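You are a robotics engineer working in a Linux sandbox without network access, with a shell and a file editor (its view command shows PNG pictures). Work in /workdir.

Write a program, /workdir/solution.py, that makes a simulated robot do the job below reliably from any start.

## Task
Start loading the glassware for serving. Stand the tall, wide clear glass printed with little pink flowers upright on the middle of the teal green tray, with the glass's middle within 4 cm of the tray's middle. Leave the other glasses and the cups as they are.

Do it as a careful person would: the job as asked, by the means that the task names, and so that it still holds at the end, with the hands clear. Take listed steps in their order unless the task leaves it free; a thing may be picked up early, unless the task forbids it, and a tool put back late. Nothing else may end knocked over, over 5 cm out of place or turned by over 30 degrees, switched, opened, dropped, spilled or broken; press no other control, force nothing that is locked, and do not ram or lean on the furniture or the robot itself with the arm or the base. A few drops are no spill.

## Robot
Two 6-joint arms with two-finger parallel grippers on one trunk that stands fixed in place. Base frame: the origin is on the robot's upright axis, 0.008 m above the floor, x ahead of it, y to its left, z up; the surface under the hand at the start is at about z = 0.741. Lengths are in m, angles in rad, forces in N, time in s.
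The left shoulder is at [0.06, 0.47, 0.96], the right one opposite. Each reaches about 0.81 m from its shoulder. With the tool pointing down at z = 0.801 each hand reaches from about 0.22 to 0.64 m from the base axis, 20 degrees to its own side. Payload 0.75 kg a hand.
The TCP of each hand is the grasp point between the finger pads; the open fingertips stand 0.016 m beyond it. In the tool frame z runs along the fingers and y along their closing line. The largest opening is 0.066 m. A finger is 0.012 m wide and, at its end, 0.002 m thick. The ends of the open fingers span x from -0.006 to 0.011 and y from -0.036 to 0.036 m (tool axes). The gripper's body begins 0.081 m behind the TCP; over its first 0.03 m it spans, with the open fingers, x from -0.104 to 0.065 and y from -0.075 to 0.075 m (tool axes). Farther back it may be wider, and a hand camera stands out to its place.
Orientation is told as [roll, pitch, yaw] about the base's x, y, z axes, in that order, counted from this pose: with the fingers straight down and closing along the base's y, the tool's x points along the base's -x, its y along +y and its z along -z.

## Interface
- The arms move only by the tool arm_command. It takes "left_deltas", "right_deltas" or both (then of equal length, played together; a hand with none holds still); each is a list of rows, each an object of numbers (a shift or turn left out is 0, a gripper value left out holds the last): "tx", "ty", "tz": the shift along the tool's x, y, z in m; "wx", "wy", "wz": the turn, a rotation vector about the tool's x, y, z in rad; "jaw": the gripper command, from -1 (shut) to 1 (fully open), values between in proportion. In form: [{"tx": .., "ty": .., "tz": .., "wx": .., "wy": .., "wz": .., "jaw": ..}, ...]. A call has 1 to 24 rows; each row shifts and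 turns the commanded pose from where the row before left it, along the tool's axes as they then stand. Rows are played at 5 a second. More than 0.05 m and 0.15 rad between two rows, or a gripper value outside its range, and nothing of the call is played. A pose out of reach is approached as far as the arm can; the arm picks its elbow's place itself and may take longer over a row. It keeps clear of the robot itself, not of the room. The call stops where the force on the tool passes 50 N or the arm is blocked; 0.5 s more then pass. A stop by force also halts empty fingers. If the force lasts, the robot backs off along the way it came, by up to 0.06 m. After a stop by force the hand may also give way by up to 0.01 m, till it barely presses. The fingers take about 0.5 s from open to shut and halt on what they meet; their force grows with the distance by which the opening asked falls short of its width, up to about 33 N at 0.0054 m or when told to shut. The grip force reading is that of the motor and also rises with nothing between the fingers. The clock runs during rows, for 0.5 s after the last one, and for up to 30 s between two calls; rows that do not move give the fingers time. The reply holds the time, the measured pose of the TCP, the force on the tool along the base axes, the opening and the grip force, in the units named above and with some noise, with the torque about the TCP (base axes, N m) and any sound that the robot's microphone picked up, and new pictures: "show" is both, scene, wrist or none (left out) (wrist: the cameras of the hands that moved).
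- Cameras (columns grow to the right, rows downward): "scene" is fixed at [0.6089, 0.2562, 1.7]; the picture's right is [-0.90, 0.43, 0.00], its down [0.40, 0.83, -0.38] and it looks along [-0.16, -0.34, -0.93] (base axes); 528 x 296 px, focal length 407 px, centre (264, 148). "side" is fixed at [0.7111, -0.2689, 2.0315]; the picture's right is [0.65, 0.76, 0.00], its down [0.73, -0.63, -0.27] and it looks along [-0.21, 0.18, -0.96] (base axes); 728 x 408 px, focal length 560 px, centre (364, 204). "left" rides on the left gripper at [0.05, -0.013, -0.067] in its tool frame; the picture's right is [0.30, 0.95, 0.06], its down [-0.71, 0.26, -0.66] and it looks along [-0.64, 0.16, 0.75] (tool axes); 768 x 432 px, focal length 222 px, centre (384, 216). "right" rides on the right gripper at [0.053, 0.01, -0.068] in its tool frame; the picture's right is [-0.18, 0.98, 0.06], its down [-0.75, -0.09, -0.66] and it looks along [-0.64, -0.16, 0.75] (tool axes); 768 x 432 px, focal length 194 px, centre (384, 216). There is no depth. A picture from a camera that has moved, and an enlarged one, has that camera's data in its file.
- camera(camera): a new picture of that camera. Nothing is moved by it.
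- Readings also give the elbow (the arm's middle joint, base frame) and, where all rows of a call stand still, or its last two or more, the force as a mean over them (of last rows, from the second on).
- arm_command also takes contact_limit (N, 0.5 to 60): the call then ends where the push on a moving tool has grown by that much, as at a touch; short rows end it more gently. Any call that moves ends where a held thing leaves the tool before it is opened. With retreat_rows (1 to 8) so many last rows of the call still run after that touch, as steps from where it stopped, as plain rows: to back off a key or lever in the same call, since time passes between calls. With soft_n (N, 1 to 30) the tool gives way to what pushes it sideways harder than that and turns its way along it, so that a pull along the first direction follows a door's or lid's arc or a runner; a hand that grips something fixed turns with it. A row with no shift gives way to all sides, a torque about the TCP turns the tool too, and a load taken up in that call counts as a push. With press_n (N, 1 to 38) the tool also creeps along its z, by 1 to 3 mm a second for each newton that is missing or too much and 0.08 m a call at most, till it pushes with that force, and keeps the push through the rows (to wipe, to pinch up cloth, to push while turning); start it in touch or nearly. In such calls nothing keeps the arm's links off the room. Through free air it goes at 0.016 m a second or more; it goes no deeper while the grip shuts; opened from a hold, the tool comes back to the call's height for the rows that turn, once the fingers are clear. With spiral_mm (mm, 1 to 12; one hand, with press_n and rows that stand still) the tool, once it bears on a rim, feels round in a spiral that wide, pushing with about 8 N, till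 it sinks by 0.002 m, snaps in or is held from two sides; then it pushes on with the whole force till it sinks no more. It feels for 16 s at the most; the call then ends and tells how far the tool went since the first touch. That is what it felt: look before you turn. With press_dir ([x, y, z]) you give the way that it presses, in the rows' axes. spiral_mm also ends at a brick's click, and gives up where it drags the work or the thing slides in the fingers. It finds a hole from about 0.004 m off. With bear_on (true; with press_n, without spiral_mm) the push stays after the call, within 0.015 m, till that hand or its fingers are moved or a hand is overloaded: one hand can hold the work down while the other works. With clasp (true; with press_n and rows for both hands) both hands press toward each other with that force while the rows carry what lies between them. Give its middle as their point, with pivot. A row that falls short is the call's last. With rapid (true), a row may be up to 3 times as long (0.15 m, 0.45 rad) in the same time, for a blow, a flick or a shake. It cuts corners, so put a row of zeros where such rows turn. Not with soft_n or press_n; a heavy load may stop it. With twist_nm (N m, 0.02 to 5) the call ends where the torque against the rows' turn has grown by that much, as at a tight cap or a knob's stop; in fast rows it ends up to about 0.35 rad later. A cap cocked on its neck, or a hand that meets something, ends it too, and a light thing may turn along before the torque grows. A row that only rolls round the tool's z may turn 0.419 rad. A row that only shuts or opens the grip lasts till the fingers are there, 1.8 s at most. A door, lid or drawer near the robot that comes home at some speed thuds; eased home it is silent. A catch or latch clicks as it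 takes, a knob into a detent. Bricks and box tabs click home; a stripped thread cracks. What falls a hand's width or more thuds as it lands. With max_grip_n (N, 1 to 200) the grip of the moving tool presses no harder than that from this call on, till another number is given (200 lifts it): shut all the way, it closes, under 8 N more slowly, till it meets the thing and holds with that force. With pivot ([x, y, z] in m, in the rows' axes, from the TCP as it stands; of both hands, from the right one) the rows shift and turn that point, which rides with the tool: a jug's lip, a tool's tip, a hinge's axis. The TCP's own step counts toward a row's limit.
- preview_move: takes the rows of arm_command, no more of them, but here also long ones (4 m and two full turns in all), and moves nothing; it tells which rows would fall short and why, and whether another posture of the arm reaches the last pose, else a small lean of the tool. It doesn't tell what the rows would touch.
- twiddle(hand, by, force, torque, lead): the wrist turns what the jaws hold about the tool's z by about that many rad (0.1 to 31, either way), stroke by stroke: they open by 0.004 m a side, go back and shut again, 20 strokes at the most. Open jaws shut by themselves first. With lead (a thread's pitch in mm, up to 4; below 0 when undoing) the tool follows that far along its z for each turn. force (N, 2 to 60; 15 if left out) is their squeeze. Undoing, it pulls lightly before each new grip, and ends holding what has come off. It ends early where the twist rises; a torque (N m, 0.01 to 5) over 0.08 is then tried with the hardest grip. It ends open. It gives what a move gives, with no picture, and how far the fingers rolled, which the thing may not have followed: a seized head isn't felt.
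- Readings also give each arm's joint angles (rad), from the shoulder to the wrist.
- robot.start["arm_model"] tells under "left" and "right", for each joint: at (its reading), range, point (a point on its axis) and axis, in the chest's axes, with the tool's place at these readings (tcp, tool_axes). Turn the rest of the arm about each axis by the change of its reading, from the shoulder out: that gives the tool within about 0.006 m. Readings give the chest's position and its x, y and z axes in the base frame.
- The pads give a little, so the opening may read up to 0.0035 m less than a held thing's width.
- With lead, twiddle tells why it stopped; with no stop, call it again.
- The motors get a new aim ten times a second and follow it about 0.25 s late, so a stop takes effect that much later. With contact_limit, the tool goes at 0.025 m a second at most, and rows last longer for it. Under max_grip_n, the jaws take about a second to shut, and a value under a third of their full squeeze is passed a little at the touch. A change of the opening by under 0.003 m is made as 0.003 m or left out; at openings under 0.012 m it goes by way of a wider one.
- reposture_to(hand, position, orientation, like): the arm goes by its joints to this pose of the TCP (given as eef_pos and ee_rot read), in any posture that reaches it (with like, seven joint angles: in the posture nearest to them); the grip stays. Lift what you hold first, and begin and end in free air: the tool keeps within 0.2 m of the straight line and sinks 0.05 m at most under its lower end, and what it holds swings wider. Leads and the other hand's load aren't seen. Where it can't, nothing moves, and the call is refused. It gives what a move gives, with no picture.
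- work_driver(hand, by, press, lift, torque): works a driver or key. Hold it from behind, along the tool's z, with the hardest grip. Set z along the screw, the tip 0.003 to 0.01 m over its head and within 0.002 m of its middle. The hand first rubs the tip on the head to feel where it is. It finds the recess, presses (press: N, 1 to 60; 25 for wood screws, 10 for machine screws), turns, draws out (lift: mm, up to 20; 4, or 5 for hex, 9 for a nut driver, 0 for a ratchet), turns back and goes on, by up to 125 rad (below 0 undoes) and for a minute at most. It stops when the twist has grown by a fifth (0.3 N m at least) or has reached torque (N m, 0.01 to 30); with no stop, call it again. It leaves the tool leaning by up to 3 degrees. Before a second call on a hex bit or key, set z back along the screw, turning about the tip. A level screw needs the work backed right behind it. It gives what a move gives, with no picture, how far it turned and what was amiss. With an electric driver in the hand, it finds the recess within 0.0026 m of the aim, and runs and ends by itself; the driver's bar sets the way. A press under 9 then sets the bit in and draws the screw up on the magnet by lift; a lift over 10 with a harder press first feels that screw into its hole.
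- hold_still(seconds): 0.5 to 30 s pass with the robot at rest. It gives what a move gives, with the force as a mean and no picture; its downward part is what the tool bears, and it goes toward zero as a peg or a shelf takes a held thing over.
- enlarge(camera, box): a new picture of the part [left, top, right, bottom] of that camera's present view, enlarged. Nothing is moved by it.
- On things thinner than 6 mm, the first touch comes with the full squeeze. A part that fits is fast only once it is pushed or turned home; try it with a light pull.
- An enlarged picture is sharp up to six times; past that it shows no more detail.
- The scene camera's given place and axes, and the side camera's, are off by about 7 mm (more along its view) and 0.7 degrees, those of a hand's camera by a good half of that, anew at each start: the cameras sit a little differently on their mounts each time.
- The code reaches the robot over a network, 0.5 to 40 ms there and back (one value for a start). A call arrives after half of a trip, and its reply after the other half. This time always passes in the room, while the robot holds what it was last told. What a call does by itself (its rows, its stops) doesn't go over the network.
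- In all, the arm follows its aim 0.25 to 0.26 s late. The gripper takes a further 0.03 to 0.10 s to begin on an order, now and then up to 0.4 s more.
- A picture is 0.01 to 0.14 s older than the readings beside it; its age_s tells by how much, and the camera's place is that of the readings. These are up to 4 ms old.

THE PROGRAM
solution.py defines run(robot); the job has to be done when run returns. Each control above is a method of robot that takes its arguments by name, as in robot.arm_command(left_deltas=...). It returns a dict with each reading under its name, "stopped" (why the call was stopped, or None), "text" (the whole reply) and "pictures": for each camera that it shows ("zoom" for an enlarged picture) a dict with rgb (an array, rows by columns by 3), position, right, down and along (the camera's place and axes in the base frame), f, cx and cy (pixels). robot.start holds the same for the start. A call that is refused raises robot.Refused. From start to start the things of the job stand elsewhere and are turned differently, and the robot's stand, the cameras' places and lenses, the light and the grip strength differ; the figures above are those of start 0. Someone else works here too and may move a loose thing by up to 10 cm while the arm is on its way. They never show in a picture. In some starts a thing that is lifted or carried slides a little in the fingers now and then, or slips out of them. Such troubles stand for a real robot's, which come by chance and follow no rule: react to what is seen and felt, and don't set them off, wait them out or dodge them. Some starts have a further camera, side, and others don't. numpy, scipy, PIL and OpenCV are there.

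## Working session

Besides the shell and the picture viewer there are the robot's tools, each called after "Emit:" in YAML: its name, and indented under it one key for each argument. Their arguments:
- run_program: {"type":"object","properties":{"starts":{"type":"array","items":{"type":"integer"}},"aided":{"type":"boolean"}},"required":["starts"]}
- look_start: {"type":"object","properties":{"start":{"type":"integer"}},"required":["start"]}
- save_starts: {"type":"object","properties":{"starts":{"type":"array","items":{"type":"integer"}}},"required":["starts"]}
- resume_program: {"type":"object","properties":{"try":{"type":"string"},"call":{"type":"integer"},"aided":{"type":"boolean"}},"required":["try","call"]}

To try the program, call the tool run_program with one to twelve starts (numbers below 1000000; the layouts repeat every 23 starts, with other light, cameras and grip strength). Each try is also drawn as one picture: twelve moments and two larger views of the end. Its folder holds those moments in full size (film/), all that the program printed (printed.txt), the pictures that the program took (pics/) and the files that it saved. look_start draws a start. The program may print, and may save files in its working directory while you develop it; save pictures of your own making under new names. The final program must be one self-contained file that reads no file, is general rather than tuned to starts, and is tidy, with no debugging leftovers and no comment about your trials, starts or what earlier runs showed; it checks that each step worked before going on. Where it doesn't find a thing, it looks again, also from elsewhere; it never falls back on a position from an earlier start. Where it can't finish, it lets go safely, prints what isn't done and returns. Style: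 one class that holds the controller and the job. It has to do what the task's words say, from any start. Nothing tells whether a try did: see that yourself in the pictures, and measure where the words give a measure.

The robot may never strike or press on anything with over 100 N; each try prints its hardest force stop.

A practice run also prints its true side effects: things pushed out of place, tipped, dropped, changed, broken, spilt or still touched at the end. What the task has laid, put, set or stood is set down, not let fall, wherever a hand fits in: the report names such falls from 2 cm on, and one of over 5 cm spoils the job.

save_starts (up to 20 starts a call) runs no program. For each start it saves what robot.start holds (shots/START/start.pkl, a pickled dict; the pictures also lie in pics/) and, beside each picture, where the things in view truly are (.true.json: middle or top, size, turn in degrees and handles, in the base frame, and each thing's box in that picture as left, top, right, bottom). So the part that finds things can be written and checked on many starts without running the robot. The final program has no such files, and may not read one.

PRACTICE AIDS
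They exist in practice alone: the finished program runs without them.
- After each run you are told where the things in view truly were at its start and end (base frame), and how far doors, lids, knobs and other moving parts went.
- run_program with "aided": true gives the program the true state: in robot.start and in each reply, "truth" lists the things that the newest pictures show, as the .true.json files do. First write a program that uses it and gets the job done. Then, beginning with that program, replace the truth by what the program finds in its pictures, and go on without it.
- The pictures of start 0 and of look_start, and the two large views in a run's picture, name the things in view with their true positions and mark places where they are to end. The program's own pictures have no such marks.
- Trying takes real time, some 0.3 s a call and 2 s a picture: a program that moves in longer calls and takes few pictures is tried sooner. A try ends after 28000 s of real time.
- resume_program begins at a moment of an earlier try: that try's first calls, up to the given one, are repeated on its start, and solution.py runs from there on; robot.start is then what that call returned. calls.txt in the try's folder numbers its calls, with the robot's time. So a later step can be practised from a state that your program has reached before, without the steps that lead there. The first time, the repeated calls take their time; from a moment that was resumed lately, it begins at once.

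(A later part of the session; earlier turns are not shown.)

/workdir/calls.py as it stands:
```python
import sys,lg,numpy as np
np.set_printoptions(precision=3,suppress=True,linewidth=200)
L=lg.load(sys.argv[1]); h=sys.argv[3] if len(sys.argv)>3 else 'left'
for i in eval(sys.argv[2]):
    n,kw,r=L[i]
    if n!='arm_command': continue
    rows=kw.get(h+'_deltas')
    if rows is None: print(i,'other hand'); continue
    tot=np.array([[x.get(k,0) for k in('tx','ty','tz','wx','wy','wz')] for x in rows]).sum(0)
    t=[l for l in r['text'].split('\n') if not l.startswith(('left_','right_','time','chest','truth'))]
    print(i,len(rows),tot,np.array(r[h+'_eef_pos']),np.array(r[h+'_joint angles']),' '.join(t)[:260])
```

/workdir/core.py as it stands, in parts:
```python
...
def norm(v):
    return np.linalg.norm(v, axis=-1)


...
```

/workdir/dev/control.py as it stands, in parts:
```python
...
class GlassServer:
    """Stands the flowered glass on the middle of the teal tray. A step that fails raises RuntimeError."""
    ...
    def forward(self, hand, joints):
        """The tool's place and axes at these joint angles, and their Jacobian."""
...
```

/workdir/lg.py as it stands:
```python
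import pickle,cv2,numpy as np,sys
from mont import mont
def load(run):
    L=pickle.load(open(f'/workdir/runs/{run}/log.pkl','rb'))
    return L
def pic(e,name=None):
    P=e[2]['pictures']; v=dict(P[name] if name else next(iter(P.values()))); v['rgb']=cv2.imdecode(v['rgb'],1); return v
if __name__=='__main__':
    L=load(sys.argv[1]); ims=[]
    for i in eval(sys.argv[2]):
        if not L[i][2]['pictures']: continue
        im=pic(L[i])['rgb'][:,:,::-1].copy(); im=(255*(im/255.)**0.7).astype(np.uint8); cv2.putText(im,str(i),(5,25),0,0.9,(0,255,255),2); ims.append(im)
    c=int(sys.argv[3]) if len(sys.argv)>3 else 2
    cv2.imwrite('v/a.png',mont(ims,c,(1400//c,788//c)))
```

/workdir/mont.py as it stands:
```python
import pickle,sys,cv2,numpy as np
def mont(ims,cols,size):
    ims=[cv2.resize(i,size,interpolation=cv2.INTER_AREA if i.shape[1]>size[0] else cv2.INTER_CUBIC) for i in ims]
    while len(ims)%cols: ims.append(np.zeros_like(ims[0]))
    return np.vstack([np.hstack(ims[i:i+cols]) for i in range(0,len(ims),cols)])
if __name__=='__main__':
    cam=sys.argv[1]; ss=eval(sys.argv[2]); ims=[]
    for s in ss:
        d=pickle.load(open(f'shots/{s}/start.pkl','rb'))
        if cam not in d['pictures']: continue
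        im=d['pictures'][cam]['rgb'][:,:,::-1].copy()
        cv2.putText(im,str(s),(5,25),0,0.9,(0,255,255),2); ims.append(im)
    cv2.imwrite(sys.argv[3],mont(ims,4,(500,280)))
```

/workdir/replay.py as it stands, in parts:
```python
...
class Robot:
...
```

```bash
cd /workdir && ls runs | tail -30; cat runs/011_start21/notes.txt; cat runs/011_start21/printed.txt; cat runs/011_start21/calls.txt | head -80
```

```text
009_start1
009_start10
009_start12
009_start17
009_start18
009_start2
009_start4
009_start5
009_start6
009_start7
009_start8
009_start9
010_start1
010_start17
010_start2
010_start4
010_start5
010_start8
011_start11
011_start13
011_start14
011_start15
011_start16
011_start18
011_start19
011_start20
011_start21
011_start22
011_start26
011_start27
[9] survey [ 0.402 -0.088  0.777] r 0.0397 way [ 0.199  0.177 -0.   ] [('scene', 1.0, 1.0, 9), ('side', 0.88, 0.82, None)] | true [0.409, -0.093, 0.714] tilt 0 ([0.653, 0.776], 0.0395)
[9] plan left -1 [ 15. -18.  13.] {'depth': 30, 'gap': 13, 'room': 6, 'spare': -4}
[13] glass_moved 0
[13] app tcp [397 -32 878] op 0.04 c [ -2 -39 110] d 0.0396 n [2 0] cov 0 err [ 4  9 -1] | true [0.409, -0.093, 0.714] tilt 0
[15] rim tcp [408 -44 837] op 0.04 c [ -1 -32  67] d [-1 -2 -1] n [1 0] cov 0.82 err [4 7 1] | true [0.409, -0.093, 0.714] tilt 0
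[17] rim tcp [418 -48 804] op 0.04 c [  0 -35  32] d [-1  0  0] n [1 0] cov 0.75 err [5 7 1] | true [0.409, -0.093, 0.714] tilt 0
[19] rim tcp [428 -51 773] op 0.04 c [  1 -38   0] d [-1  0  1] n [0 1] cov 0.73 err [6 6 0] | true [0.409, -0.093, 0.714] tilt 0
[21] rim tcp [428 -51 762] op 0.04 c [ -1 -40 -10] d [0 0 0] n [ 2 -1] cov 0.72 err [6 6 0] | true [0.409, -0.093, 0.714] tilt 0
[23] rim tcp [430 -52 763] op 0.0039 c [ -1 -37  -8] d [0 3 2] n [ 4 -3] cov 0.75 err [ 4  7 -1] | true [0.413, -0.092, 0.715] tilt 0
[25] tray_shift [0 0 0]
[25] route mid [2 1 0] lift 44
[26] rim tcp [430 -52 763] op 0.0039 c [ -1 -37  -8] d [0 0 0] n [ 3 -3] cov 0.73 err [ 5  6 -1] | true [0.413, -0.092, 0.715] tilt 0
[27] STOPPED stopped in row 6 (left hand): the force on the tool passed its limit at 50 N (the readings are from after the stop); the commanded pose is now the measured one
[27] carry RAISED the left arm was stopped in row 6 (left hand): the force on the tool passed its limit at 50 N (the readings are from after the stop); the commanded pose is now the measured one
[33] set_down done [430 -50 763] 44.1 [ 0  3 -1]
[36] let_go done [412 -33 874] 50.5 
[44] survey [ 0.407 -0.086  0.776] r 0.0397 way [ 0.194  0.175 -0.   ] [('scene', 1.0, 1.0, 8), ('side', 0.92, 0.8, None)] | true [0.414, -0.091, 0.714] tilt 0 ([0.653, 0.776], 0.0395)
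[44] plan left -1 [ 15. -18.  13.] {'depth': 30, 'gap': 16, 'room': 5, 'spare': -4}
[48] glass_moved 0
[48] app tcp [404 -33 880] op 0.0398 c [  2 -38 111] d 0.0395 n [2 1] cov 0 err [ 3  9 -1] | true [0.414, -0.091, 0.714] tilt 0
[50] rim tcp [412 -39 834] op 0.0398 c [ -4 -35  65] d [-2 -2 -1] n [2 0] cov 0.73 err [4 7 1] | true [0.414, -0.091, 0.714] tilt 0
[52] rim tcp [422 -45 803] op 0.0398 c [ -1 -36  32] d [0 0 0] n [1 0] cov 0.75 err [4 7 0] | true [0.414, -0.091, 0.714] tilt 0
[54] rim tcp [432 -49 772] op 0.0398 c [  1 -39  -1] d [-1 -1 -1] n [0 1] cov 0.75 err [5 6 1] | true [0.414, -0.091, 0.714] tilt 0
[56] rim tcp [433 -50 764] op 0.0398 c [ -1 -39 -10] d [ 0  0 -1] n [-1  1] cov 0.77 err [6 5 2] | true [0.414, -0.091, 0.714] tilt 0
[58] rim tcp [433 -50 764] op 0.0042 c [ -2 -37  -7] d [-1  2  3] n [ 3 -3] cov 0.72 err [ 5  7 -1] | true [0.416, -0.091, 0.715] tilt 0
[60] tray_shift [0 0 0]
[60] route mid [2 1 0] lift 44
[61] rim tcp [433 -50 764] op 0.0042 c [ -1 -37  -7] d [0 0 0] n [ 4 -2] cov 0.75 err [ 4  7 -1] | true [0.417, -0.091, 0.715] tilt 0
[62] STOPPED stopped in row 7 (left hand): the force on the tool passed its limit at 50 N (the readings are from after the stop); the commanded pose is now the measured one
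[62] carry RAISED the left arm was stopped in row 7 (left hand): the force on the tool passed its limit at 50 N (the readings are from after the stop); the commanded pose is now the measured one
[69] set_down done [432 -47 764] 96.4 [-3  5 -2]
[72] let_go done [413 -30 873] 102.5 
[78] survey [ 0.409 -0.084  0.777] r 0.0396 way [ 0.192  0.173 -0.   ] [('scene', 1.0, 1.0, 7), ('side', 0.9, 1.0, 6)] | true [0.417, -0.089, 0.714] tilt 0 ([0.653, 0.776], 0.0395)
[78] plan left -1 [ 15. -18.  13.] {'depth': 30, 'gap': 16, 'room': 6, 'spare': -4}
[82] glass_moved 0
[82] app tcp [405 -29 881] op 0.0395 c [  1 -38 112] d 0.0393 n [2 1] cov 0 err [ 2 10  0] | true [0.417, -0.089, 0.714] tilt 0
[84] rim tcp [413 -36 834] op 0.0395 c [ -3 -36  64] d [-1 -1  0] n [2 0] cov 0.72 err [3 8 1] | true [0.417, -0.089, 0.714] tilt 0
[86] rim tcp [425 -43 805] op 0.0395 c [  2 -36  33] d [-1 -1  1] n [1 0] cov 0.73 err [3 7 1] | true [0.417, -0.089, 0.714] tilt 0
[88] rim tcp [432 -45 774] op 0.0395 c [ -1 -39   0] d [-1  0  0] n [0 1] cov 0.75 err [4 7 1] | true [0.417, -0.089, 0.714] tilt 0
[90] rim tcp [432 -47 763] op 0.0395 c [ -3 -38 -11] d [-1  0  0] n [0 1] cov 0.8 err [5 6 1] | true [0.417, -0.089, 0.714] tilt 0
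[92] rim tcp [433 -48 760] op 0.0042 c [ -2 -38 -13] d [ 1  0 -2] n [0 1] cov 0.68 err [5 5 1] | true [0.416, -0.087, 0.714] tilt 0
[92] rim tcp [433 -48 760] op 0.0042 c [ -5 -38 -12] d [-2  0 -1] n [-29  12] cov 0.38 err [15  1 -5] | true [0.416, -0.087, 0.714] tilt 0
[92] rim tcp [433 -48 760] op 0.0042 c [ -3 -38 -14] d [ 0  0 -4] n [-3  1] cov 0.57 err [6 5 3] | true [0.416, -0.087, 0.714] tilt 0
[92] rim tcp [433 -48 760] op 0.0042 c [ -3 -38 -14] d [ 0  0 -3] n [-2  1] cov 0.62 err [6 4 2] | true [0.416, -0.087, 0.714] tilt 0
[92] rim tcp [433 -48 760] op 0.0042 c [ -2 -37 -11] d [ 0  2 -1] n [ 9 -3] cov 0.65 err [3 7 0] | true [0.416, -0.087, 0.714] tilt 0
[92] rim tcp [433 -48 760] op 0.0042 c [  6 -39 -10] d [ 9 -1  1] n [16 -5] cov 0.52 err [-6  7 -6] | true [0.416, -0.087, 0.714] tilt 0
[92] rim_in_hand NONE [433 -48 760] | true [0.416, -0.087, 0.714] tilt 0
[94] tray_shift [0 0 0]
[94] route mid [2 1 0] lift 44
[95] rim tcp [433 -48 760] op 0.0042 c [ -3 -38 -13] d [0 0 0] n [-1  2] cov 0.72 err [5 4 1] | true [0.416, -0.087, 0.714] tilt 0
[97] rim tcp [428 -40 771] op 0.0042 c [ -3 -38 -13] d [0 0 0] n [ 2 -1] cov 0.73 err  | true [0.41, -0.078, 0.724] tilt 3
[98] STOPPED stopped in row 3 (left hand): the force on the tool passed its limit at 50 N (the readings are from after the stop); the commanded pose is now the measured one
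[98] carry RAISED the left arm was stopped in row 3 (left hand): the force on the tool passed its limit at 50 N (the readings are from after the stop); the commanded pose is now the measured one
[106] set_down done [432 -46 760] 149.6 [-2  4  0]
[109] let_go done [414 -29 868] 156.1 
[117] survey [ 0.409 -0.082  0.777] r 0.0397 way [ 0.192  0.171 -0.   ] [('scene', 1.0, 1.0, 8), ('side', 0.88, 0.78, None)] | true [0.416, -0.087, 0.714] tilt 0 ([0.653, 0.776], 0.0395)
[117] plan left -1 [ 15. -18.  13.] {'depth': 30, 'gap': 16, 'room': 7, 'spare': -3}
[121] glass_moved 0
[121] app tcp [406 -26 881] op 0.0392 c [  2 -40 113] d 0.0396 n [2 0] cov 0 err [ 3  9 -1] | true [0.416, -0.087, 0.714] tilt 0
[123] rim tcp [413 -36 834] op 0.0392 c [ -4 -34  65] d [-2 -1 -1] n [1 0] cov 0.73 err [4 7 0] | true [0.416, -0.087, 0.714] tilt 0
[125] rim tcp [424 -43 804] op 0.0392 c [  0 -34  33] d [-1 -1  0] n [1 0] cov 0.75 err [5 6 0] | true [0.416, -0.087, 0.714] tilt 0
[127] rim tcp [433 -44 774] op 0.0392 c [  0 -40   0] d [-1  0 -1] n [0 1] cov 0.73 err [5 6 1] | true [0.416, -0.087, 0.714] tilt 0
[129] rim tcp [435 -45 762] op 0.0392 c [ -1 -40 -11] d [0 0 0] n [-1  1] cov 0.75 err [6 5 1] | true [0.416, -0.087, 0.714] tilt 0
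[131] rim tcp [435 -45 762] op 0.0039 c [ -4 -37  -8] d [-3  3  3] n [ 5 -1] cov 0.68 err  | true [0.42, -0.088, 0.715] tilt 2
[133] tray_shift [0 0 0]
[133] route mid [2 1 0] lift 44
[134] rim tcp [435 -45 762] op 0.0039 c [ -4 -37  -8] d [0 0 1] n [ 6 -1] cov 0.68 err  | true [0.42, -0.088, 0.715] tilt 2
[135] STOPPED stopped in row 7 (left hand): the force on the tool passed its limit at 50 N (the readings are from after the stop); the commanded pose is now the measured one
[135] carry RAISED the left arm was stopped in row 7 (left hand): the force on the tool passed its limit at 50 N (the readings are from after the stop); the commanded pose is now the measured one
[140] set_down done [433 -41 763] 195.8 [-5  5 -1]
[143] let_go done [414 -26 871] 202.0 
[151] survey [ 0.408 -0.076  0.775] r 0.0397 way [ 0.193  0.165 -0.   ] [('scene', 1.0, 1.0, 8), ('side', 0.88, 0.75, None)] | true [0.416, -0.081, 0.714] tilt 0 ([0.653, 0.776], 0.0395)
[151] plan left -1 [ 15. -17.  12.] {'depth': 30, 'gap': 13, 'room': 12, 'spare': -5}
[155] glass_moved 0
[155] app tcp [401 -20 879] op 0.04 c [ -3 -39 111] d 0.0395 n [2 0] cov 0 err [ 3  9 -1] | true [0.416, -0.081, 0.714] tilt 0
[157] rim tcp [416 -31 835] op 0.04 c [  1 -34  66] d [-1 -1  0] n [1 0] cov 0.78 err [3 7 0] | true [0.416, -0.081, 0.714] tilt 0
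[159] rim tcp [422 -36 802] op 0.04 c [ -2 -35  31] d [-1 -1 -1] n [1 0] cov 0.72 err [4 7 0] | true [0.416, -0.081, 0.714] tilt 0
[161] rim tcp [436 -38 773] op 0.04 c [  2 -40  -1] d [-2 -1  0] n [0 1] cov 0.68 err [6 5 1] | true [0.416, -0.081, 0.714] tilt 0
[163] rim tcp [435 -39 764] op 0.04 c [  0 -40 -10] d [1 0 0] n [-1  1] cov 0.83 err [5 5 1] | true [0.416, -0.081, 0.714] tilt 0
[165] rim tcp [434 -39 762] op 0.0031 c [ -5 -36  -8] d [-5  4  2] n [4 0] cov 0.7 err  | true [0.42, -0.082, 0.716] tilt 3
[165] rim tcp [434 -39 762] op 0.0031 c [ -7 -39 -10] d [-7  1  0] n [-3  4] cov 0.45 err  | true [0.42, -0.082, 0.716] tilt 3
[165] rim tcp [434 -39 762] op 0.0031 c [ -2 -38 -12] d [-3  2 -2] n [-15   7] cov 0.55 err  | true [0.42, -0.082, 0.716] tilt 3
[165] rim tcp [434 -39 762] op 0.0031 c [ -7 -38 -11] d [-7  2  0] n [-1  4] cov 0.57 err  | true [0.42, -0.082, 0.716] tilt 3
[165] rim tcp [434 -39 762] op 0.0031 c [ -6 -38  -5] d [-6  2  5] n [6 2] cov 0.62 err  | true [0.42, -0.082, 0.716] tilt 3
[165] rim tcp [434 -39 762] op 0.0031 c [  8 -39 -12] d [ 8  1 -2] n [19 -6] cov 0.53 err  | true [0.42, -0.082, 0.716] tilt 3
[165] rim_in_hand NONE [434 -39 762] | true [0.42, -0.082, 0.716] tilt 3
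[167] tray_shift [0 0 0]
[167] route mid [2 1 0] lift 44
[168] rim tcp [434 -39 762] op 0.0031 c [ -5 -37  -7] d [ 0 -1  2] n [6 1] cov 0.6 err  | true [0.42, -0.083, 0.716] tilt 3
[168] rim tcp [434 -39 762] op 0.0031 c [ -2 -38  -9] d [ 3 -2 -1] n [-35   3] cov 0.45 err  | true [0.42, -0.083, 0.716] tilt 3
[168] rim tcp [434 -39 762] op 0.0031 c [ -7 -38 -11] d [-2 -2 -3] n [-2  4] cov 0.58 err  | true [0.42, -0.083, 0.716] tilt 3
[168] rim tcp [434 -39 762] op 0.0031 c [ -7 -37 -11] d [-2 -2 -3] n [-1  4] cov 0.58 err  | true [0.42, -0.083, 0.716] tilt 3
[168] rim tcp [434 -39 762] op 0.0031 c [ -5 -38  -6] d [ 0 -2  3] n [6 1] cov 0.68 err  | true [0.42, -0.083, 0.716] tilt 3
[168] rim tcp [434 -39 762] op 0.0031 c [  9 -39 -13] d [14 -3 -4] n [20 -5] cov 0.62 err  | true [0.42, -0.083, 0.716] tilt 3
[168] rim tcp [434 -39 762] op 0.0031 c [  7 -39 -21] d [ 12  -3 -12] n [29 -5] cov 0.43 err  | true [0.42, -0.083, 0.716] tilt 3
[169] STOPPED stopped in row 8 (left hand): the force on the tool passed its limit at 50 N (the readings are from after the stop); the commanded pose is now the measured one
[169] carry RAISED the left arm was stopped in row 8 (left hand): the force on the tool passed its limit at 50 N (the readings are from after the stop); the commanded pose is now the measured one
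[176] set_down done [432 -39 763] 252.8 [-9 -3 -4]
[179] let_go done [414 -23 874] 258.4 
[187] survey [ 0.41  -0.074  0.776] r 0.0396 way [ 0.191  0.163 -0.   ] [('scene', 1.0, 1.0, 7), ('side', 0.97, 0.75, None)] | true [0.418, -0.079, 0.714] tilt 0 ([0.653, 0.776], 0.0395)
[187] plan left -1 [ 15. -17.  12.] {'depth': 30, 'gap': 14, 'room': 13, 'spare': -4}
[191] glass_moved 0
[191] app tcp [407 -18 879] op 0.04 c [  2 -40 109] d 0.0393 n [2 1] cov 0 err [ 2 10 -1] | true [0.418, -0.079, 0.714] tilt 0
[193] rim tcp [416 -26 834] op 0.04 c [ -2 -36  64] d [-2 -2  0] n [2 0] cov 0.72 err [3 7 0] | true [0.418, -0.079, 0.714] tilt 0
[195] rim tcp [424 -33 804] op 0.04 c [ -1 -36  33] d [-1  0  0] n [1 0] cov 0.75 err [3 7 1] | true [0.418, -0.079, 0.714] tilt 0
[197] rim tcp [434 -38 773] op 0.04 c [  0 -37   0] d [-1 -1  0] n [0 1] cov 0.7 err [5 6 1] | true [0.418, -0.079, 0.714] tilt 0
[199] rim tcp [435 -38 763] op 0.04 c [ -1 -39 -10] d [0 0 0] n [0 1] cov 0.8 err [5 5 1] | true [0.418, -0.079, 0.714] tilt 0
[201] rim tcp [438 -40 762] op 0.0034 c [ -1 -37  -9] d [0 2 1] n [ 4 -2] cov 0.68 err [ 5  7 -1] | true [0.42, -0.08, 0.715] tilt 0
[201] rim tcp [438 -40 762] op 0.0034 c [  2 -38 -11] d [ 3  0 -2] n [-34   5] cov 0.45 err [13  5  3] | true [0.42, -0.08, 0.715] tilt 0
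[201] rim tcp [438 -40 762] op 0.0034 c [ -2 -38 -12] d [-1  0 -2] n [-2  1] cov 0.45 err [7 5 1] | true [0.42, -0.08, 0.715] tilt 0
[201] rim tcp [438 -40 762] op 0.0034 c [ -2 -37 -13] d [-1  2 -4] n [-2  1] cov 0.57 err [6 7 2] | true [0.42, -0.08, 0.715] tilt 0
[201] rim tcp [438 -40 762] op 0.0034 c [ -1 -37  -8] d [0 1 2] n [ 4 -2] cov 0.63 err [ 5  6 -2] | true [0.42, -0.08, 0.715] tilt 0
[201] rim tcp [438 -40 762] op 0.0034 c [ 11 -38 -12] d [12  0 -2] n [20 -6] cov 0.6 err [-10  10  -8] | true [0.42, -0.08, 0.715] tilt 0
[201] rim tcp [438 -40 762] op 0.0034 c [  6 -38 -16] d [ 7  0 -6] n [28 -7] cov 0.38 err [-10  10  -4] | true [0.42, -0.08, 0.715] tilt 0
[203] tray_shift [0 0 0]
[203] route mid [2 1 0] lift 44
[204] rim tcp [438 -40 762] op 0.0034 c [ -1 -37  -9] d [0 0 0] n [ 4 -2] cov 0.7 err [ 5  7 -2] | true [0.42, -0.08, 0.715] tilt 0
[206] rim tcp [431 -30 772] op 0.0031 c [ -1 -37  -9] d [0 0 0] n [ 6 -6] cov 0.75 err  | true [0.412, -0.068, 0.723] tilt 4
[207] STOPPED stopped in row 3 (left hand): the force on the tool passed its limit at 50 N (the readings are from after the stop); the commanded pose is now the measured one
[207] carry RAISED the left arm was stopped in row 3 (left hand): the force on the tool passed its limit at 50 N (the readings are from after the stop); the commanded pose is now the measured one
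[215] set_down done [436 -37 762] 307.6 [-4  6 -1]
[218] let_go done [416 -22 877] 313.2 
[226] survey [ 0.412 -0.073  0.777] r 0.0397 way [ 0.189  0.162 -0.   ] [('scene', 1.0, 1.0, 7), ('side', 0.88, 0.7, None)] | true [0.419, -0.078, 0.714] tilt 0 ([0.653, 0.776], 0.0395)
Setback: the left arm was stopped in row 6 (left hand): the force on the tool passed its limit at 50 N (the readings are from after the stop); the commanded pose is now the measured one.
Setback: the left arm was stopped in row 7 (left hand): the force on the tool passed its limit at 50 N (the readings are from after the stop); the commanded pose is now the measured one.
Setback: the left arm was stopped in row 3 (left hand): the force on the tool passed its limit at 50 N (the readings are from after the stop); the commanded pose is now the measured one.
Setback: the left arm was stopped in row 7 (left hand): the force on the tool passed its limit at 50 N (the readings are from after the stop); the commanded pose is now the measured one.
Setback: the left arm was stopped in row 8 (left hand): the force on the tool passed its limit at 50 N (the readings are from after the stop); the commanded pose is now the measured one.
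Setback: the left arm was stopped in row 3 (left hand): the force on the tool passed its limit at 50 N (the readings are from after the stop); the commanded pose is now the measured one.
Not done: the flowered glass isn't seen standing on the middle of the teal tray.
1 4.2 s arm_command
2 7.5 s arm_command
3 7.5 s camera
4 7.7 s camera
5 9.0 s enlarge
6 10.7 s enlarge
7 11.4 s enlarge
8 12.0 s enlarge
9 12.7 s enlarge
10 19.1 s arm_command
11 19.1 s camera
12 21.0 s enlarge
13 22.6 s camera
14 24.6 s arm_command
15 24.6 s camera
16 26.9 s arm_command
17 26.9 s camera
18 29.7 s arm_command
19 29.7 s camera
20 31.6 s arm_command
21 31.6 s camera
22 35.2 s arm_command
23 35.2 s camera
24 36.3 s camera
25 36.6 s camera
26 36.9 s camera
27 39.7 s arm_command
28 40.5 s arm_command
29 41.2 s arm_command
30 41.9 s arm_command
31 42.6 s arm_command
32 43.4 s arm_command
33 44.1 s arm_command
34 47.0 s arm_command
35 49.2 s arm_command
36 50.5 s arm_command
37 55.9 s arm_command
38 55.9 s camera
39 56.0 s camera
40 57.2 s enlarge
41 58.7 s enlarge
42 59.4 s enlarge
43 60.0 s enlarge
44 60.6 s enlarge
45 66.8 s arm_command
46 66.8 s camera
47 68.4 s enlarge
48 69.8 s camera
49 71.5 s arm_command
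50 71.5 s camera
51 73.8 s arm_command
52 73.8 s camera
53 76.5 s arm_command
54 76.5 s camera
55 78.4 s arm_command
56 78.4 s camera
57 86.5 s arm_command
58 86.5 s camera
59 87.6 s camera
60 87.8 s camera
61 88.0 s camera
62 91.3 s arm_command
63 92.0 s arm_command
64 92.8 s arm_command
65 93.5 s arm_command
66 94.2 s arm_command
67 95.0 s arm_command
68 95.7 s arm_command
69 96.4 s arm_command
70 99.0 s arm_command
71 101.1 s arm_command
72 102.5 s arm_command
73 107.6 s arm_command
74 107.6 s camera
75 107.8 s camera
76 108.9 s enlarge
77 110.3 s enlarge
78 110.9 s enlarge
79 117.1 s arm_command
80 117.1 s camera
```

```bash
cd /workdir && python3 calls.py 011_start21 "[10,14,16,18,20,22,27,28,29,33,34,35,36,96,98]"; python3 - <<'E'
import lg,numpy as np
L=lg.load('011_start21')
for i in [10,14,16,18,20,22,27,28,29,33,34,35,36,96,98]:
    r=L[i][2]; print(i,r['left_ft_force'],r['left_ft_torque'],r['left_elbow'],r['left_ee_rot'])
print(L[0][2]['arm_model']['left']['range'])
for row in L[27][1]['left_deltas']: print({k:round(v,4) for k,v in row.items()})
E
ls runs/011_start21 runs/011_start21/film
```

```text
10 24 [-0.284 -0.294  0.244  0.041 -0.229 -0.214] [ 0.397 -0.032  0.878] [ 1.016  0.84   0.     0.88  -0.117  1.197  0.731] left joints allow a turn about the tool's z of: [3.665, -2.269]
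14 5 [-0.005  0.     0.046  0.045  0.008 -0.013] [ 0.408 -0.044  0.837] [ 0.998  0.939  0.     0.827 -0.077  1.127  0.71 ] left joints allow a turn about the tool's z of: [3.665, -2.269]
16 4 [-0.002  0.003  0.035 -0.008 -0.005  0.001] [ 0.418 -0.048  0.804] [ 0.986  1.028  0.     0.77  -0.075  1.098  0.702] left joints allow a turn about the tool's z of: [3.665, -2.269]
18 6 [-0.001  0.004  0.032 -0.009 -0.001  0.   ] [ 0.427 -0.051  0.773] [ 0.981  1.131  0.     0.668 -0.084  1.1    0.7  ] left joints allow a turn about the tool's z of: [3.665, -2.269]
20 2 [ 0.001 -0.     0.01   0.004  0.008 -0.003] [ 0.428 -0.051  0.762] [ 0.977  1.159  0.     0.648 -0.08   1.1    0.698] left joints allow a turn about the tool's z of: [3.665, -2.269]
22 5 [0 0 0 0 0 0] [ 0.43  -0.052  0.763] [ 0.976  1.169  0.     0.625 -0.075  1.108  0.695] left joints allow a turn about the tool's z of: [3.665, -2.269]
27 7 [-0.021 -0.011 -0.068  0.021 -0.027 -0.003] [ 0.426 -0.045  0.765] [ 0.974  1.157  0.     0.635 -0.079  1.147  0.693] left joints allow a turn about the tool's z of: [3.665, -2.269] stops so far: 1, the hardest at 50 N stopped in row 6 (left hand): the force on the tool passed its limit at 50 N (the readings are from after the stop); the commanded pose is now the measured one
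28 1 [0. 0. 0. 0. 0. 0.] [ 0.426 -0.045  0.765] [ 0.974  1.157  0.     0.635 -0.079  1.145  0.693] left joints allow a turn about the tool's z of: [3.665, -2.269] stops so far: 1, the hardest at 50 N
29 1 [ 0.008  0.005  0.018 -0.016  0.018  0.   ] [ 0.427 -0.046  0.764] [ 0.976  1.159  0.     0.635 -0.077  1.14   0.691] left joints allow a turn about the tool's z of: [3.665, -2.269] stops so far: 1, the hardest at 50 N
33 1 [-0.008 -0.005 -0.016  0.015 -0.019  0.001] [ 0.43  -0.05   0.763] [ 0.974  1.169  0.     0.625 -0.08   1.117  0.695] left joints allow a turn about the tool's z of: [3.665, -2.269] stops so far: 1, the hardest at 50 N
34 7 [0 0 0 0 0 0] [ 0.43  -0.05   0.762] [ 0.974  1.169  0.     0.627 -0.079  1.114  0.691] left joints allow a turn about the tool's z of: [3.665, -2.269] stops so far: 1, the hardest at 50 N
35 8 [-0.013 -0.008 -0.08   0.025 -0.024 -0.003] [ 0.421 -0.043  0.812] [ 0.979  1.047  0.     0.695 -0.073  1.19   0.695] left joints allow a turn about the tool's z of: [3.665, -2.269] stops so far: 1, the hardest at 50 N
36 4 [ 0.001  0.    -0.06   0.002  0.002 -0.006] [ 0.412 -0.033  0.874] [ 0.983  0.901  0.     0.777 -0.072  1.25   0.695] left joints allow a turn about the tool's z of: [3.665, -2.269] stops so far: 1, the hardest at 50 N
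96 7 [-0.022 -0.012 -0.068  0.027 -0.035 -0.002] [ 0.428 -0.04   0.771] [ 0.965  1.161  0.     0.607 -0.065  1.196  0.681] left joints allow a turn about the tool's z of: [3.665, -2.269] stops so far: 2, the hardest at 50 N
98 6 [-0.006 -0.002 -0.034  0.001  0.001 -0.   ] [ 0.427 -0.039  0.771] [ 0.965  1.159  0.     0.606 -0.066  1.206  0.681] left joints allow a turn about the tool's z of: [3.665, -2.269] stops so far: 3, the hardest at 50 N stopped in row 3 (left hand): the force on the tool passed its limit at 50 N (the readings are from after the stop); the commanded pose is now the measured one
10 [-13.1, 23.0, 0.6] [0.16, 0.16, 0.02] [0.1992, 0.2459, 1.1162] [-0.063, -0.244, -0.307]
14 [-10.5, 15.7, 3.1] [0.32, 0.11, 0.04] [0.2101, 0.237, 1.089] [-0.105, -0.236, -0.298]
16 [-15.1, 23.1, 3.8] [0.24, 0.24, 0.09] [0.2189, 0.2301, 1.064] [-0.107, -0.236, -0.297]
18 [-18.5, 27.8, 3.4] [-0.31, -0.09, 0.01] [0.2251, 0.224, 1.0342] [-0.096, -0.239, -0.297]
20 [-18.0, 25.0, 5.2] [0.31, 0.13, 0.02] [0.227, 0.222, 1.026] [-0.092, -0.23, -0.297]
22 [-19.9, 27.8, 4.1] [-0.29, -0.29, -0.02] [0.228, 0.222, 1.0229] [-0.098, -0.23, -0.293]
27 [8.2, -11.6, -0.1] [0.31, 0.21, 0.06] [0.2281, 0.223, 1.0261] [-0.072, -0.206, -0.298]
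28 [7.4, -12.3, -0.9] [0.35, 0.23, 0.07] [0.2281, 0.223, 1.0261] [-0.072, -0.206, -0.298]
29 [-13.3, 18.3, 9.5] [0.01, 0.1, -0.06] [0.2279, 0.223, 1.025] [-0.075, -0.208, -0.298]
33 [-4.9, 3.8, 5.1] [-0.59, -0.4, -0.02] [0.2282, 0.2217, 1.0229] [-0.089, -0.227, -0.297]
34 [10.4, -16.3, 0.2] [0.23, 0.3, 0.06] [0.2282, 0.2217, 1.0229] [-0.091, -0.229, -0.298]
35 [16.7, -26.1, -5.7] [-0.21, -0.22, -0.01] [0.2208, 0.2298, 1.0578] [-0.079, -0.208, -0.296]
36 [18.7, -27.1, -2.3] [-0.29, -0.15, -0.05] [0.2111, 0.244, 1.1001] [-0.084, -0.211, -0.294]
96 [12.5, -18.3, -20.3] [-0.1, -0.27, 0.0] [0.23, 0.224, 1.025] [-0.063, -0.18, -0.295]
98 [-9.9, 14.6, -1.3] [-0.12, -0.09, -0.01] [0.23, 0.224, 1.025] [-0.057, -0.174, -0.298]
[[-3.05433, 3.05433], [-1.81514, 1.22173], [0.0, 0.0], [0.03491, 3.10669], [-3.05433, 3.05433], [-1.8326, 2.19911], [-3.05433, 3.05433]]
{'tx': -0.0082, 'ty': -0.0046, 'tz': -0.0212, 'wx': 0.0131, 'wy': -0.0173, 'wz': -0.002}
{'tx': -0.0049, 'ty': -0.0028, 'tz': -0.0127, 'wx': 0.0076, 'wy': -0.0098, 'wz': -0.0008}
{'tx': -0.0019, 'ty': -0.0008, 'tz': -0.0083, 'wx': 0.0, 'wy': 0.0, 'wz': 0.0}
{'tx': -0.0021, 'ty': -0.0009, 'tz': -0.009, 'wx': 0.0, 'wy': 0.0, 'wz': 0.0}
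{'tx': -0.0019, 'ty': -0.0008, 'tz': -0.0083, 'wx': 0.0, 'wy': 0.0, 'wz': 0.0}
{'tx': -0.0014, 'ty': -0.0006, 'tz': -0.0061, 'wx': 0.0, 'wy': 0.0, 'wz': 0.0}
{'tx': -0.0005, 'ty': -0.0002, 'tz': -0.0024, 'wx': 0.0, 'wy': 0.0, 'wz': 0.0}
runs/011_start21:
calls.txt
film
film.png
log.pkl
notes.txt
pics
printed.txt
solution.py

runs/011_start21/film:
00_0s.png
01_19s.png
02_36s.png
03_56s.png
04_87s.png
05_108s.png
06_126s.png
07_161s.png
08_189s.png
09_221s.png
10_277s.png
11_323s.png
```

```bash
cd /workdir && cat > lift.py <<'E'
import sys,glob,os,lg,numpy as np,replay,core
np.set_printoptions(precision=2,suppress=True,linewidth=200)
core.GlassServer.find_eye=lambda s,h,v:np.zeros(3)
for run in sys.argv[1:]:
    run=os.path.basename(run)
    rb=replay.Robot(run); J=core.GlassServer(rb); L=rb.L; prev=L[0][2]; n=0
    for i,(name,kw,r) in enumerate(L):
        if name!='arm_command': continue
        h='left' if 'left_deltas' in kw else 'right'
        rows=kw[h+'_deltas']; tz=sum(x.get('tz',0) for x in rows)
        if prev[h+'_opening']<0.012 and r[h+'_opening']<0.012 and tz<-0.03 and n<2:
            n+=1
            q=np.array(r[h+'_joint angles']); p,R,Jac=J.forward(h,q); tau=Jac.T@np.r_[r[h+'_ft_force'],r[h+'_ft_torque']]
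            print(run,i,h[0],'out %.3f'%np.linalg.norm((p-J.shoulder[h])[:2]),'q',np.array(prev[h+'_joint angles'])[[1,3,5]],'->',q[[1,3,5]],'tz %.3f dz %.3f'%(tz,r[h+'_eef_pos'][2]-prev[h+'_eef_pos'][2]),'tau',tau[[0,1,3,4,5,6]],'F',r[h+'_ft_force'])
        prev=r
E
python3 lift.py runs/010_* runs/011_*; python3 - <<'E'
import lg,json
L=lg.load('011_start21')
for t in L[0][2]['truth']: print(t)
E
```

```text
010_start1 29 l out 0.619 q [1.02 0.92 0.92] -> [0.95 0.92 1.  ] tz -0.066 dz 0.037 tau [ 0.12  6.2   2.05  0.15 -0.87  0.01] F [2.8, -5.5, -12.1]
010_start1 61 l out 0.616 q [1.01 0.93 0.92] -> [0.95 0.93 1.  ] tz -0.066 dz 0.034 tau [ 0.24  7.27  4.19  0.3   0.6  -0.02] F [-1.0, 1.6, -11.9]
010_start17 26 l out 0.463 q [0.38 1.72 0.85] -> [0.32 1.65 0.99] tz -0.065 dz 0.043 tau [ 0.37  4.56  2.94  0.16  0.04 -0.06] F [0.6, -0.3, -10.5]
010_start2 40 l out 0.626 q [0.96 0.86 1.03] -> [0.92 0.81 1.13] tz -0.068 dz 0.037 tau [-0.16  7.22  3.59  0.16 -0.04  0.05] F [1.0, -1.2, -12.5]
010_start4 31 l out 0.608 q [1.06 0.91 0.96] -> [0.99 0.91 1.04] tz -0.068 dz 0.035 tau [ 0.49  7.24  3.59  0.21  0.05 -0.07] F [-0.2, -0.9, -12.6]
010_start5 29 l out 0.628 q [0.73 1.17 0.72] -> [0.69 1.11 0.84] tz -0.062 dz 0.040 tau [0.18 6.82 4.63 0.35 1.09 0.02] F [-1.6, 2.1, -11.4]
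010_start8 43 l out 0.630 q [0.97 0.78 1.11] -> [0.95 0.69 1.24] tz -0.069 dz 0.039 tau [-0.06  6.43  3.67  0.01  0.5  -0.01] F [-0.4, 1.3, -10.5]
011_start11 25 l out 0.603 q [0.82 0.99 1.05] -> [0.79 0.91 1.19] tz -0.069 dz 0.037 tau [-0.22  6.26  2.8  -0.02 -0.46  0.01] F [1.9, -2.6, -11.4]
011_start13 28 l out 0.406 q [0.48 1.91 0.69] -> [0.38 1.89 0.82] tz -0.059 dz 0.043 tau [0.13 5.07 3.95 0.01 0.42 0.03] F [-3.2, 1.8, -12.3]
011_start14 49 l out 0.565 q [0.72 1.24 0.94] -> [0.68 1.18 1.07] tz -0.066 dz 0.036 tau [ 0.08  6.53  3.17  0.25 -0.25  0.03] F [0.7, -2.0, -12.5]
011_start15 27 l out 0.394 q [0.53 1.92 0.69] -> [0.44 1.91 0.8 ] tz -0.057 dz 0.037 tau [-0.25  5.57  3.34 -0.31 -0.21  0.03] F [-1.2, 1.3, -14.7]
011_start16 27 l out 0.604 q [0.76 1.1  0.92] -> [0.73 1.04 1.04] tz -0.066 dz 0.036 tau [-0.68  6.65  3.33  0.12 -0.04  0.07] F [2.1, -1.5, -11.9]
011_start18 37 l out 0.648 q [0.8  1.03 0.76] -> [0.76 0.97 0.88] tz -0.064 dz 0.039 tau [-0.11  6.57  3.39 -0.01  0.28 -0.  ] F [1.5, -2.1, -10.9]
011_start18 71 l out 0.651 q [0.81 1.02 0.77] -> [0.77 0.94 0.89] tz -0.063 dz 0.038 tau [-0.16  6.99  4.68 -0.02  1.23 -0.03] F [-1.3, 2.7, -11.2]
011_start19 27 l out 0.653 q [0.92 0.85 0.92] -> [0.88 0.76 1.06] tz -0.066 dz 0.045 tau [ 0.49  4.48  6.71 -0.11  4.63 -0.04] F [-14.3, 20.6, -5.2]
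011_start19 55 l out 0.653 q [0.92 0.83 0.95] -> [0.89 0.75 1.08] tz -0.067 dz 0.040 tau [ 0.31  7.34  4.22 -0.14  0.67 -0.01] F [-0.7, 0.1, -11.8]
011_start20 28 l out 0.620 q [0.86 0.98 0.96] -> [0.83 0.92 1.07] tz -0.067 dz 0.033 tau [-0.58  7.9   5.08 -0.02  1.12  0.09] F [-0.8, 3.4, -12.8]
011_start21 27 l out 0.632 q [1.17 0.62 1.11] -> [1.16 0.64 1.15] tz -0.068 dz 0.003 tau [-0.02 -2.33 -3.3  -0.08 -2.39  0.03] F [8.2, -11.6, -0.1]
011_start21 62 l out 0.629 q [1.17 0.62 1.11] -> [1.15 0.62 1.18] tz -0.068 dz 0.006 tau [-0.06  2.95  3.56  0.12  2.45  0.08] F [-7.9, 11.0, -1.0]
011_start22 27 l out 0.621 q [1.01 0.98 0.82] -> [0.95 0.98 0.9 ] tz -0.063 dz 0.036 tau [ 0.15  6.61  3.92  0.11  0.66 -0.02] F [-1.5, 1.7, -10.7]
011_start26 34 l out 0.436 q [0.66 1.74 0.73] -> [0.57 1.74 0.84] tz -0.061 dz 0.041 tau [-0.09  3.75  0.79 -0.15 -1.02 -0.04] F [2.5, -1.7, -10.8]
011_start27 26 l out 0.610 q [1.01 1.02 0.83] -> [0.95 1.01 0.92] tz -0.063 dz 0.031 tau [ 1.38  4.2  -2.18  0.25 -3.29 -0.03] F [10.9, -19.7, -12.8]
{'name': 'floral glass', 'centre': [0.409, -0.093, 0.714], 'size': [0.081, 0.079, 0.123], 'yaw': 35.0, 'tilt': 0, 'foot_top_z': [0.653, 0.776]}
{'name': 'tray green', 'top': [0.609, 0.084, 0.656], 'size': [0.212, 0.314], 'yaw': 92.0}
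{'name': 'dimpled glass', 'centre': [0.467, 0.257, 0.692], 'size': [0.074, 0.072, 0.079], 'yaw': 108.0, 'tilt': 0, 'foot_top_z': [0.653, 0.732]}
{'name': 'dimpled glass', 'centre': [0.559, 0.271, 0.692], 'size': [0.074, 0.072, 0.079], 'yaw': 33.0, 'tilt': 0, 'foot_top_z': [0.653, 0.732]}
{'name': 'short glass', 'centre': [0.372, 0.227, 0.695], 'size': [0.07, 0.069, 0.085], 'yaw': 97.0, 'tilt': 0, 'foot_top_z': [0.653, 0.738]}
{'name': 'short glass', 'centre': [0.4, 0.129, 0.695], 'size': [0.07, 0.069, 0.085], 'yaw': 114.0, 'tilt': 0, 'foot_top_z': [0.653, 0.738]}
{'name': 'dimpled glass', 'centre': [0.442, 0.339, 0.692], 'size': [0.074, 0.072, 0.079], 'yaw': 108.0, 'tilt': 0, 'foot_top_z': [0.653, 0.732]}
{'name': 'short glass', 'centre': [0.356, 0.321, 0.695], 'size': [0.07, 0.069, 0.085], 'yaw': 108.0, 'tilt': 0, 'foot_top_z': [0.653, 0.738]}
{'name': 'dimpled glass', 'centre': [0.55, 0.364, 0.692], 'size': [0.074, 0.072, 0.079], 'yaw': 108.0, 'tilt': 0, 'foot_top_z': [0.653, 0.732]}
{'name': 'slim glass', 'centre': [0.408, -0.172, 0.72], 'size': [0.059, 0.058, 0.134], 'yaw': -17.0, 'tilt': 0, 'foot_top_z': [0.653, 0.787]}
{'name': 'faceted glass', 'centre': [0.414, -0.237, 0.711], 'size': [0.068, 0.067, 0.116], 'yaw': 58.0, 'tilt': 0, 'foot_top_z': [0.653, 0.768]}
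{'name': 'dimpled glass', 'centre': [0.657, 0.273, 0.692], 'size': [0.074, 0.072, 0.079], 'yaw': 83.0, 'tilt': 0, 'foot_top_z': [0.653, 0.732]}
{'name': 'short glass', 'centre': [0.38, 0.04, 0.695], 'size': [0.07, 0.069, 0.085], 'yaw': 108.0, 'tilt': 0, 'foot_top_z': [0.653, 0.738]}
{'name': 'plastic cup', 'centre': [0.372, -0.328, 0.698], 'size': [0.067, 0.065, 0.09], 'yaw': -71.0, 'tilt': 0, 'foot_top_z': [0.653, 0.743]}
{'name': 'dimpled glass', 'centre': [0.472, 0.429, 0.692], 'size': [0.074, 0.072, 0.079], 'yaw': 58.0, 'tilt': 0, 'foot_top_z': [0.653, 0.732]}
{'name': 'tray', 'centre': [0.609, 0.084, 0.662], 'size': [0.242, 0.344, 0.02], 'yaw': 92.0, 'tilt': 0, 'foot_top_z': [0.653, 0.672]}
```

View /workdir/runs/011_start21/film.png

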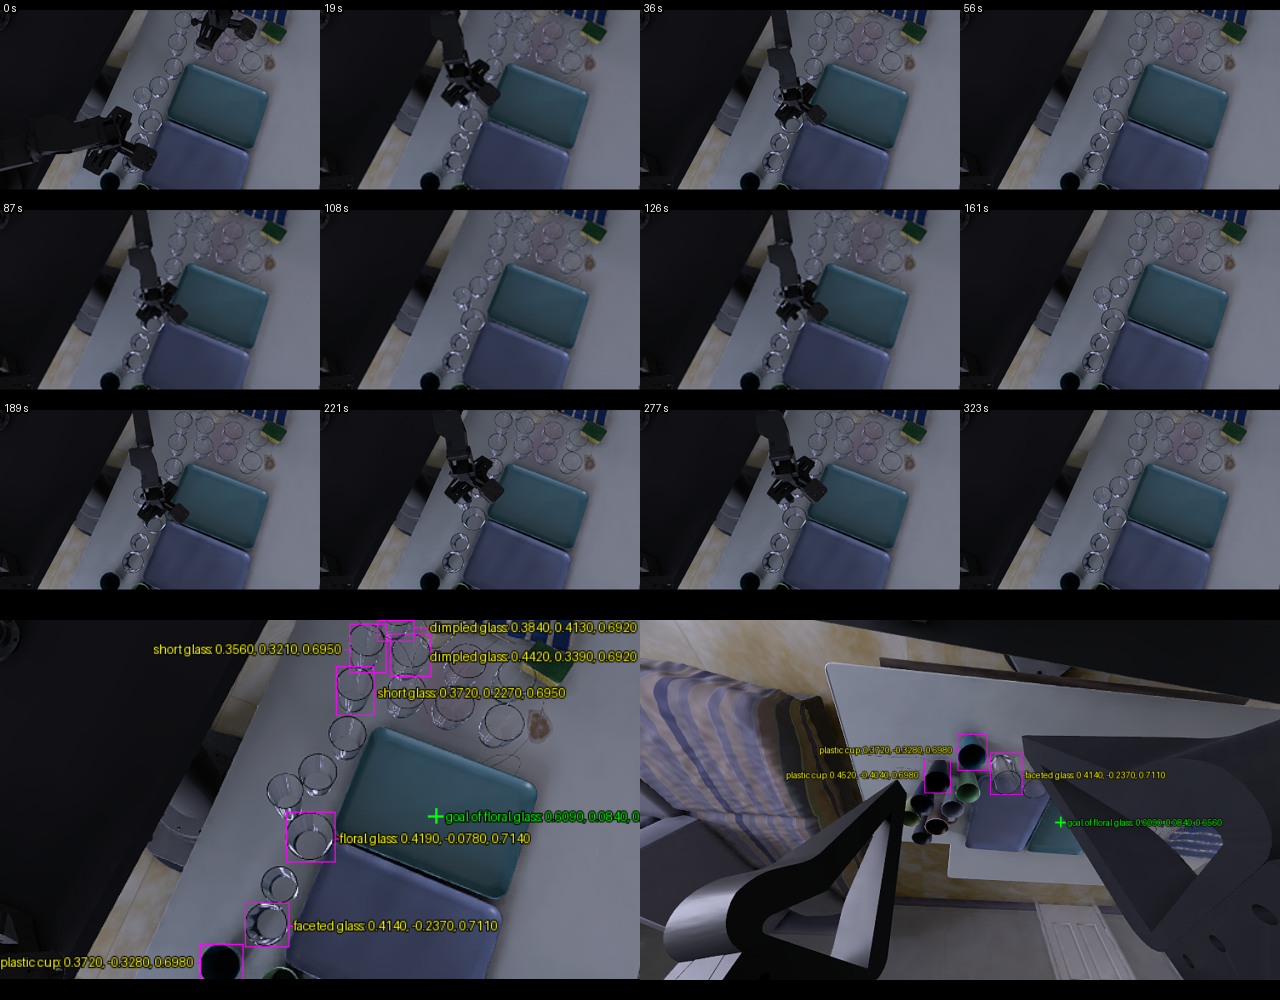

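```bash
cd /workdir && cat > solution.py <<'E'
import numpy as np
from scipy.spatial.transform import Rotation
D=np.diag([-1.,1,-1])
def run(robot):
    r=robot.start
    R=Rotation.from_euler('xyz',r['left_ee_rot']).as_matrix()@D
    def show(t,r):
        g=[x for x in r.get('truth') or [] if x['name']=='floral glass']
        print(t,r['left_eef_pos'],r['left_joint angles'],r['left_ft_force'],r['left_ft_torque'],r['left_opening'],g and (g[0]['centre'],g[0]['tilt']),r['stopped'] and r['stopped'][:40])
    def mv(d,n=1,**k):
        t=np.array(d)@R/n
        r=robot.arm_command(left_deltas=[dict(tx=t[0],ty=t[1],tz=t[2])]*n,**k); return r
    show('0',r)
    for i in range(14):
        r=mv([0,0,0.006],show='wrist' if i%4==3 else 'none'); show(6*(i+1),r)
        if r['stopped']: break
    show('hold',robot.hold_still(seconds=2))
    for i in range(6):
        r=mv([-0.003,0.004,0.0],show='wrist' if i%3==2 else 'none'); show('in',r)
E
```

```text
(no output)
```

Emit:
resume_program:
  try: "011_start21"
  call: 22
  aided: true

```text
start 21: the program ran to its end; ended at 53 s after 21 calls; force stops 0; side effects: glass floral is still touched; picture: runs/012_start21/film.png
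truly, at the start (base frame, m): floral glass middle [0.409, -0.093, 0.714], turned 35.0 degrees; tray green top [0.609, 0.084, 0.656], turned 92.0 degrees; dimpled glass middle [0.467, 0.257, 0.692], turned 108.0 degrees; dimpled glass middle [0.559, 0.271, 0.692], turned 33.0 degrees; short glass middle [0.372, 0.227, 0.695], turned 97.0 degrees; short glass middle [0.4, 0.129, 0.695], turned 114.0 degrees; dimpled glass middle [0.442, 0.339, 0.692], turned 108.0 degrees; short glass middle [0.356, 0.321, 0.695], turned 108.0 degrees; dimpled glass middle [0.55, 0.364, 0.692], turned 108.0 degrees; slim glass middle [0.408, -0.172, 0.72], turned -17.0 degrees; faceted glass middle [0.414, -0.237, 0.711], turned 58.0 degrees; dimpled glass middle [0.657, 0.273, 0.692], turned 83.0 degrees; short glass middle [0.38, 0.04, 0.695], turned 108.0 degrees; plastic cup middle [0.372, -0.328, 0.698], turned -71.0 degrees; dimpled glass middle [0.472, 0.429, 0.692], turned 58.0 degrees; tray middle [0.609, 0.084, 0.662], turned 92.0 degrees
truly, at the end (base frame, m): floral glass middle [0.392, -0.058, 0.764], turned 38.0 degrees; tray green top [0.609, 0.084, 0.656], turned 92.0 degrees; plain highball glass middle [0.341, -0.015, 0.718], turned -14.0 degrees; short glass middle [0.38, 0.04, 0.695], turned 108.0 degrees; slim glass middle [0.408, -0.172, 0.72], turned -17.0 degrees; short glass middle [0.4, 0.129, 0.695], turned 114.0 degrees; faceted glass middle [0.414, -0.237, 0.711], turned 58.0 degrees; tray middle [0.609, 0.084, 0.662], turned 92.0 degrees; short glass middle [0.372, 0.227, 0.695], turned 97.0 degrees; tray middle [0.619, -0.165, 0.662], turned 92.0 degrees; dimpled glass middle [0.467, 0.257, 0.692], turned 108.0 degrees; mint plastic cup middle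 [0.475, -0.32, 0.698], turned -107.0 degrees; plastic cup middle [0.372, -0.328, 0.698], turned -71.0 degrees; dimpled glass middle [0.559, 0.271, 0.692], turned 33.0 degrees; pale grey plastic cup middle [0.539, -0.354, 0.698], turned 93.0 degrees; short glass middle [0.356, 0.321, 0.695], turned 108.0 degrees
28, 0.7649] [0.974, 1.157, 0.0, 0.635, -0.079, 1.157, 0.693] [4.3, -4.7, -9.6] [-0.27, -0.25, -0.03] 0.0039 ([0.408, -0.081, 0.716], 3) None
42 [0.4243, -0.0413, 0.7656] [0.974, 1.155, 0.0, 0.635, -0.077, 1.171, 0.689] [5.6, -9.0, -12.3] [-0.13, -0.25, 0.0] 0.0039 ([0.406, -0.079, 0.716], 3) None
48 [0.4239, -0.0404, 0.7691] [0.974, 1.152, 0.0, 0.63, -0.077, 1.183, 0.689] [0.5, -2.1, -12.2] [-0.13, -0.29, -0.02] 0.0039 ([0.406, -0.078, 0.719], 4) None
54 [0.4239, -0.0405, 0.7752] [0.974, 1.141, 0.0, 0.63, -0.077, 1.194, 0.689] [2.2, -2.6, -12.6] [-0.15, -0.25, -0.04] 0.0039 ([0.406, -0.078, 0.725], 4) None
60 [0.4248, -0.0414, 0.7813] [0.974, 1.14, 0.0, 0.613, -0.077, 1.211, 0.688] [-1.0, -0.8, -11.4] [-0.1, -0.25, -0.07] 0.0039 ([0.407, -0.079, 0.731], 4) None
66 [0.4247, -0.0413, 0.7878] [0.974, 1.131, 0.0, 0.606, -0.077, 1.229, 0.688] [1.6, -1.9, -12.1] [-0.17, -0.21, -0.02] 0.0039 ([0.407, -0.079, 0.738], 4) None
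72 [0.4256, -0.0426, 0.7949] [0.974, 1.127, 0.0, 0.59, -0.077, 1.243, 0.688] [8.7, -12.7, -11.7] [-0.08, -0.2, 0.02] 0.0039 ([0.408, -0.08, 0.745], 4) None
78 [0.4252, -0.0418, 0.7984] [0.974, 1.127, 0.0, 0.578, -0.075, 1.26, 0.684] [0.2, -1.6, -12.1] [-0.1, -0.25, 0.02] 0.0039 ([0.407, -0.079, 0.748], 4) None
84 [0.4262, -0.0429, 0.8065] [0.974, 1.126, 0.0, 0.555, -0.075, 1.283, 0.682] [9.0, -12.3, -11.2] [0.04, -0.15, -0.04] 0.0039 ([0.408, -0.081, 0.757], 4) None
hold [0.4264, -0.0433, 0.8086] [0.974, 1.122, 0.0, 0.555, -0.075, 1.283, 0.682] [15.5, -23.7, -10.2] [0.22, 0.0, 0.02] 0.0039 ([0.409, -0.081, 0.758], 4) None
in [0.4242, -0.0406, 0.8105] [0.974, 1.084, 0.0, 0.627, -0.075, 1.246, 0.682] [23.5, -33.7, -8.0] [0.37, 0.14, 0.04] 0.0039 ([0.407, -0.078, 0.76], 3) None
in [0.4214, -0.0363, 0.8114] [0.974, 1.045, 0.0, 0.7, -0.075, 1.211, 0.684] [22.4, -34.6, -8.4] [0.32, 0.21, 0.01] 0.0039 ([0.404, -0.074, 0.761], 3) None
in [0.4186, -0.0327, 0.8108] [0.974, 1.016, 0.0, 0.759, -0.075, 1.182, 0.686] [22.1, -31.8, -8.1] [0.33, 0.25, -0.01] 0.0039 ([0.401, -0.071, 0.761], 3) None
in [0.4159, -0.0283, 0.8116] [0.974, 0.986, 0.0, 0.817, -0.075, 1.152, 0.691] [21.8, -30.7, -7.9] [0.31, 0.22, 0.04] 0.0039 ([0.398, -0.067, 0.762], 3) None
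in [0.4127, -0.0246, 0.8131] [0.974, 0.956, 0.0, 0.867, -0.077, 1.129, 0.695] [21.5, -29.2, -8.9] [0.34, 0.2, 0.04] 0.0039 ([0.395, -0.063, 0.763], 3) None
in [0.4097, -0.0199, 0.8134] [0.974, 0.929, 0.0, 0.923, -0.079, 1.101, 0.696] [20.1, -28.1, -8.8] [0.31, 0.24, 0.04] 0.0039 ([0.392, -0.058, 0.764], 3) None
```

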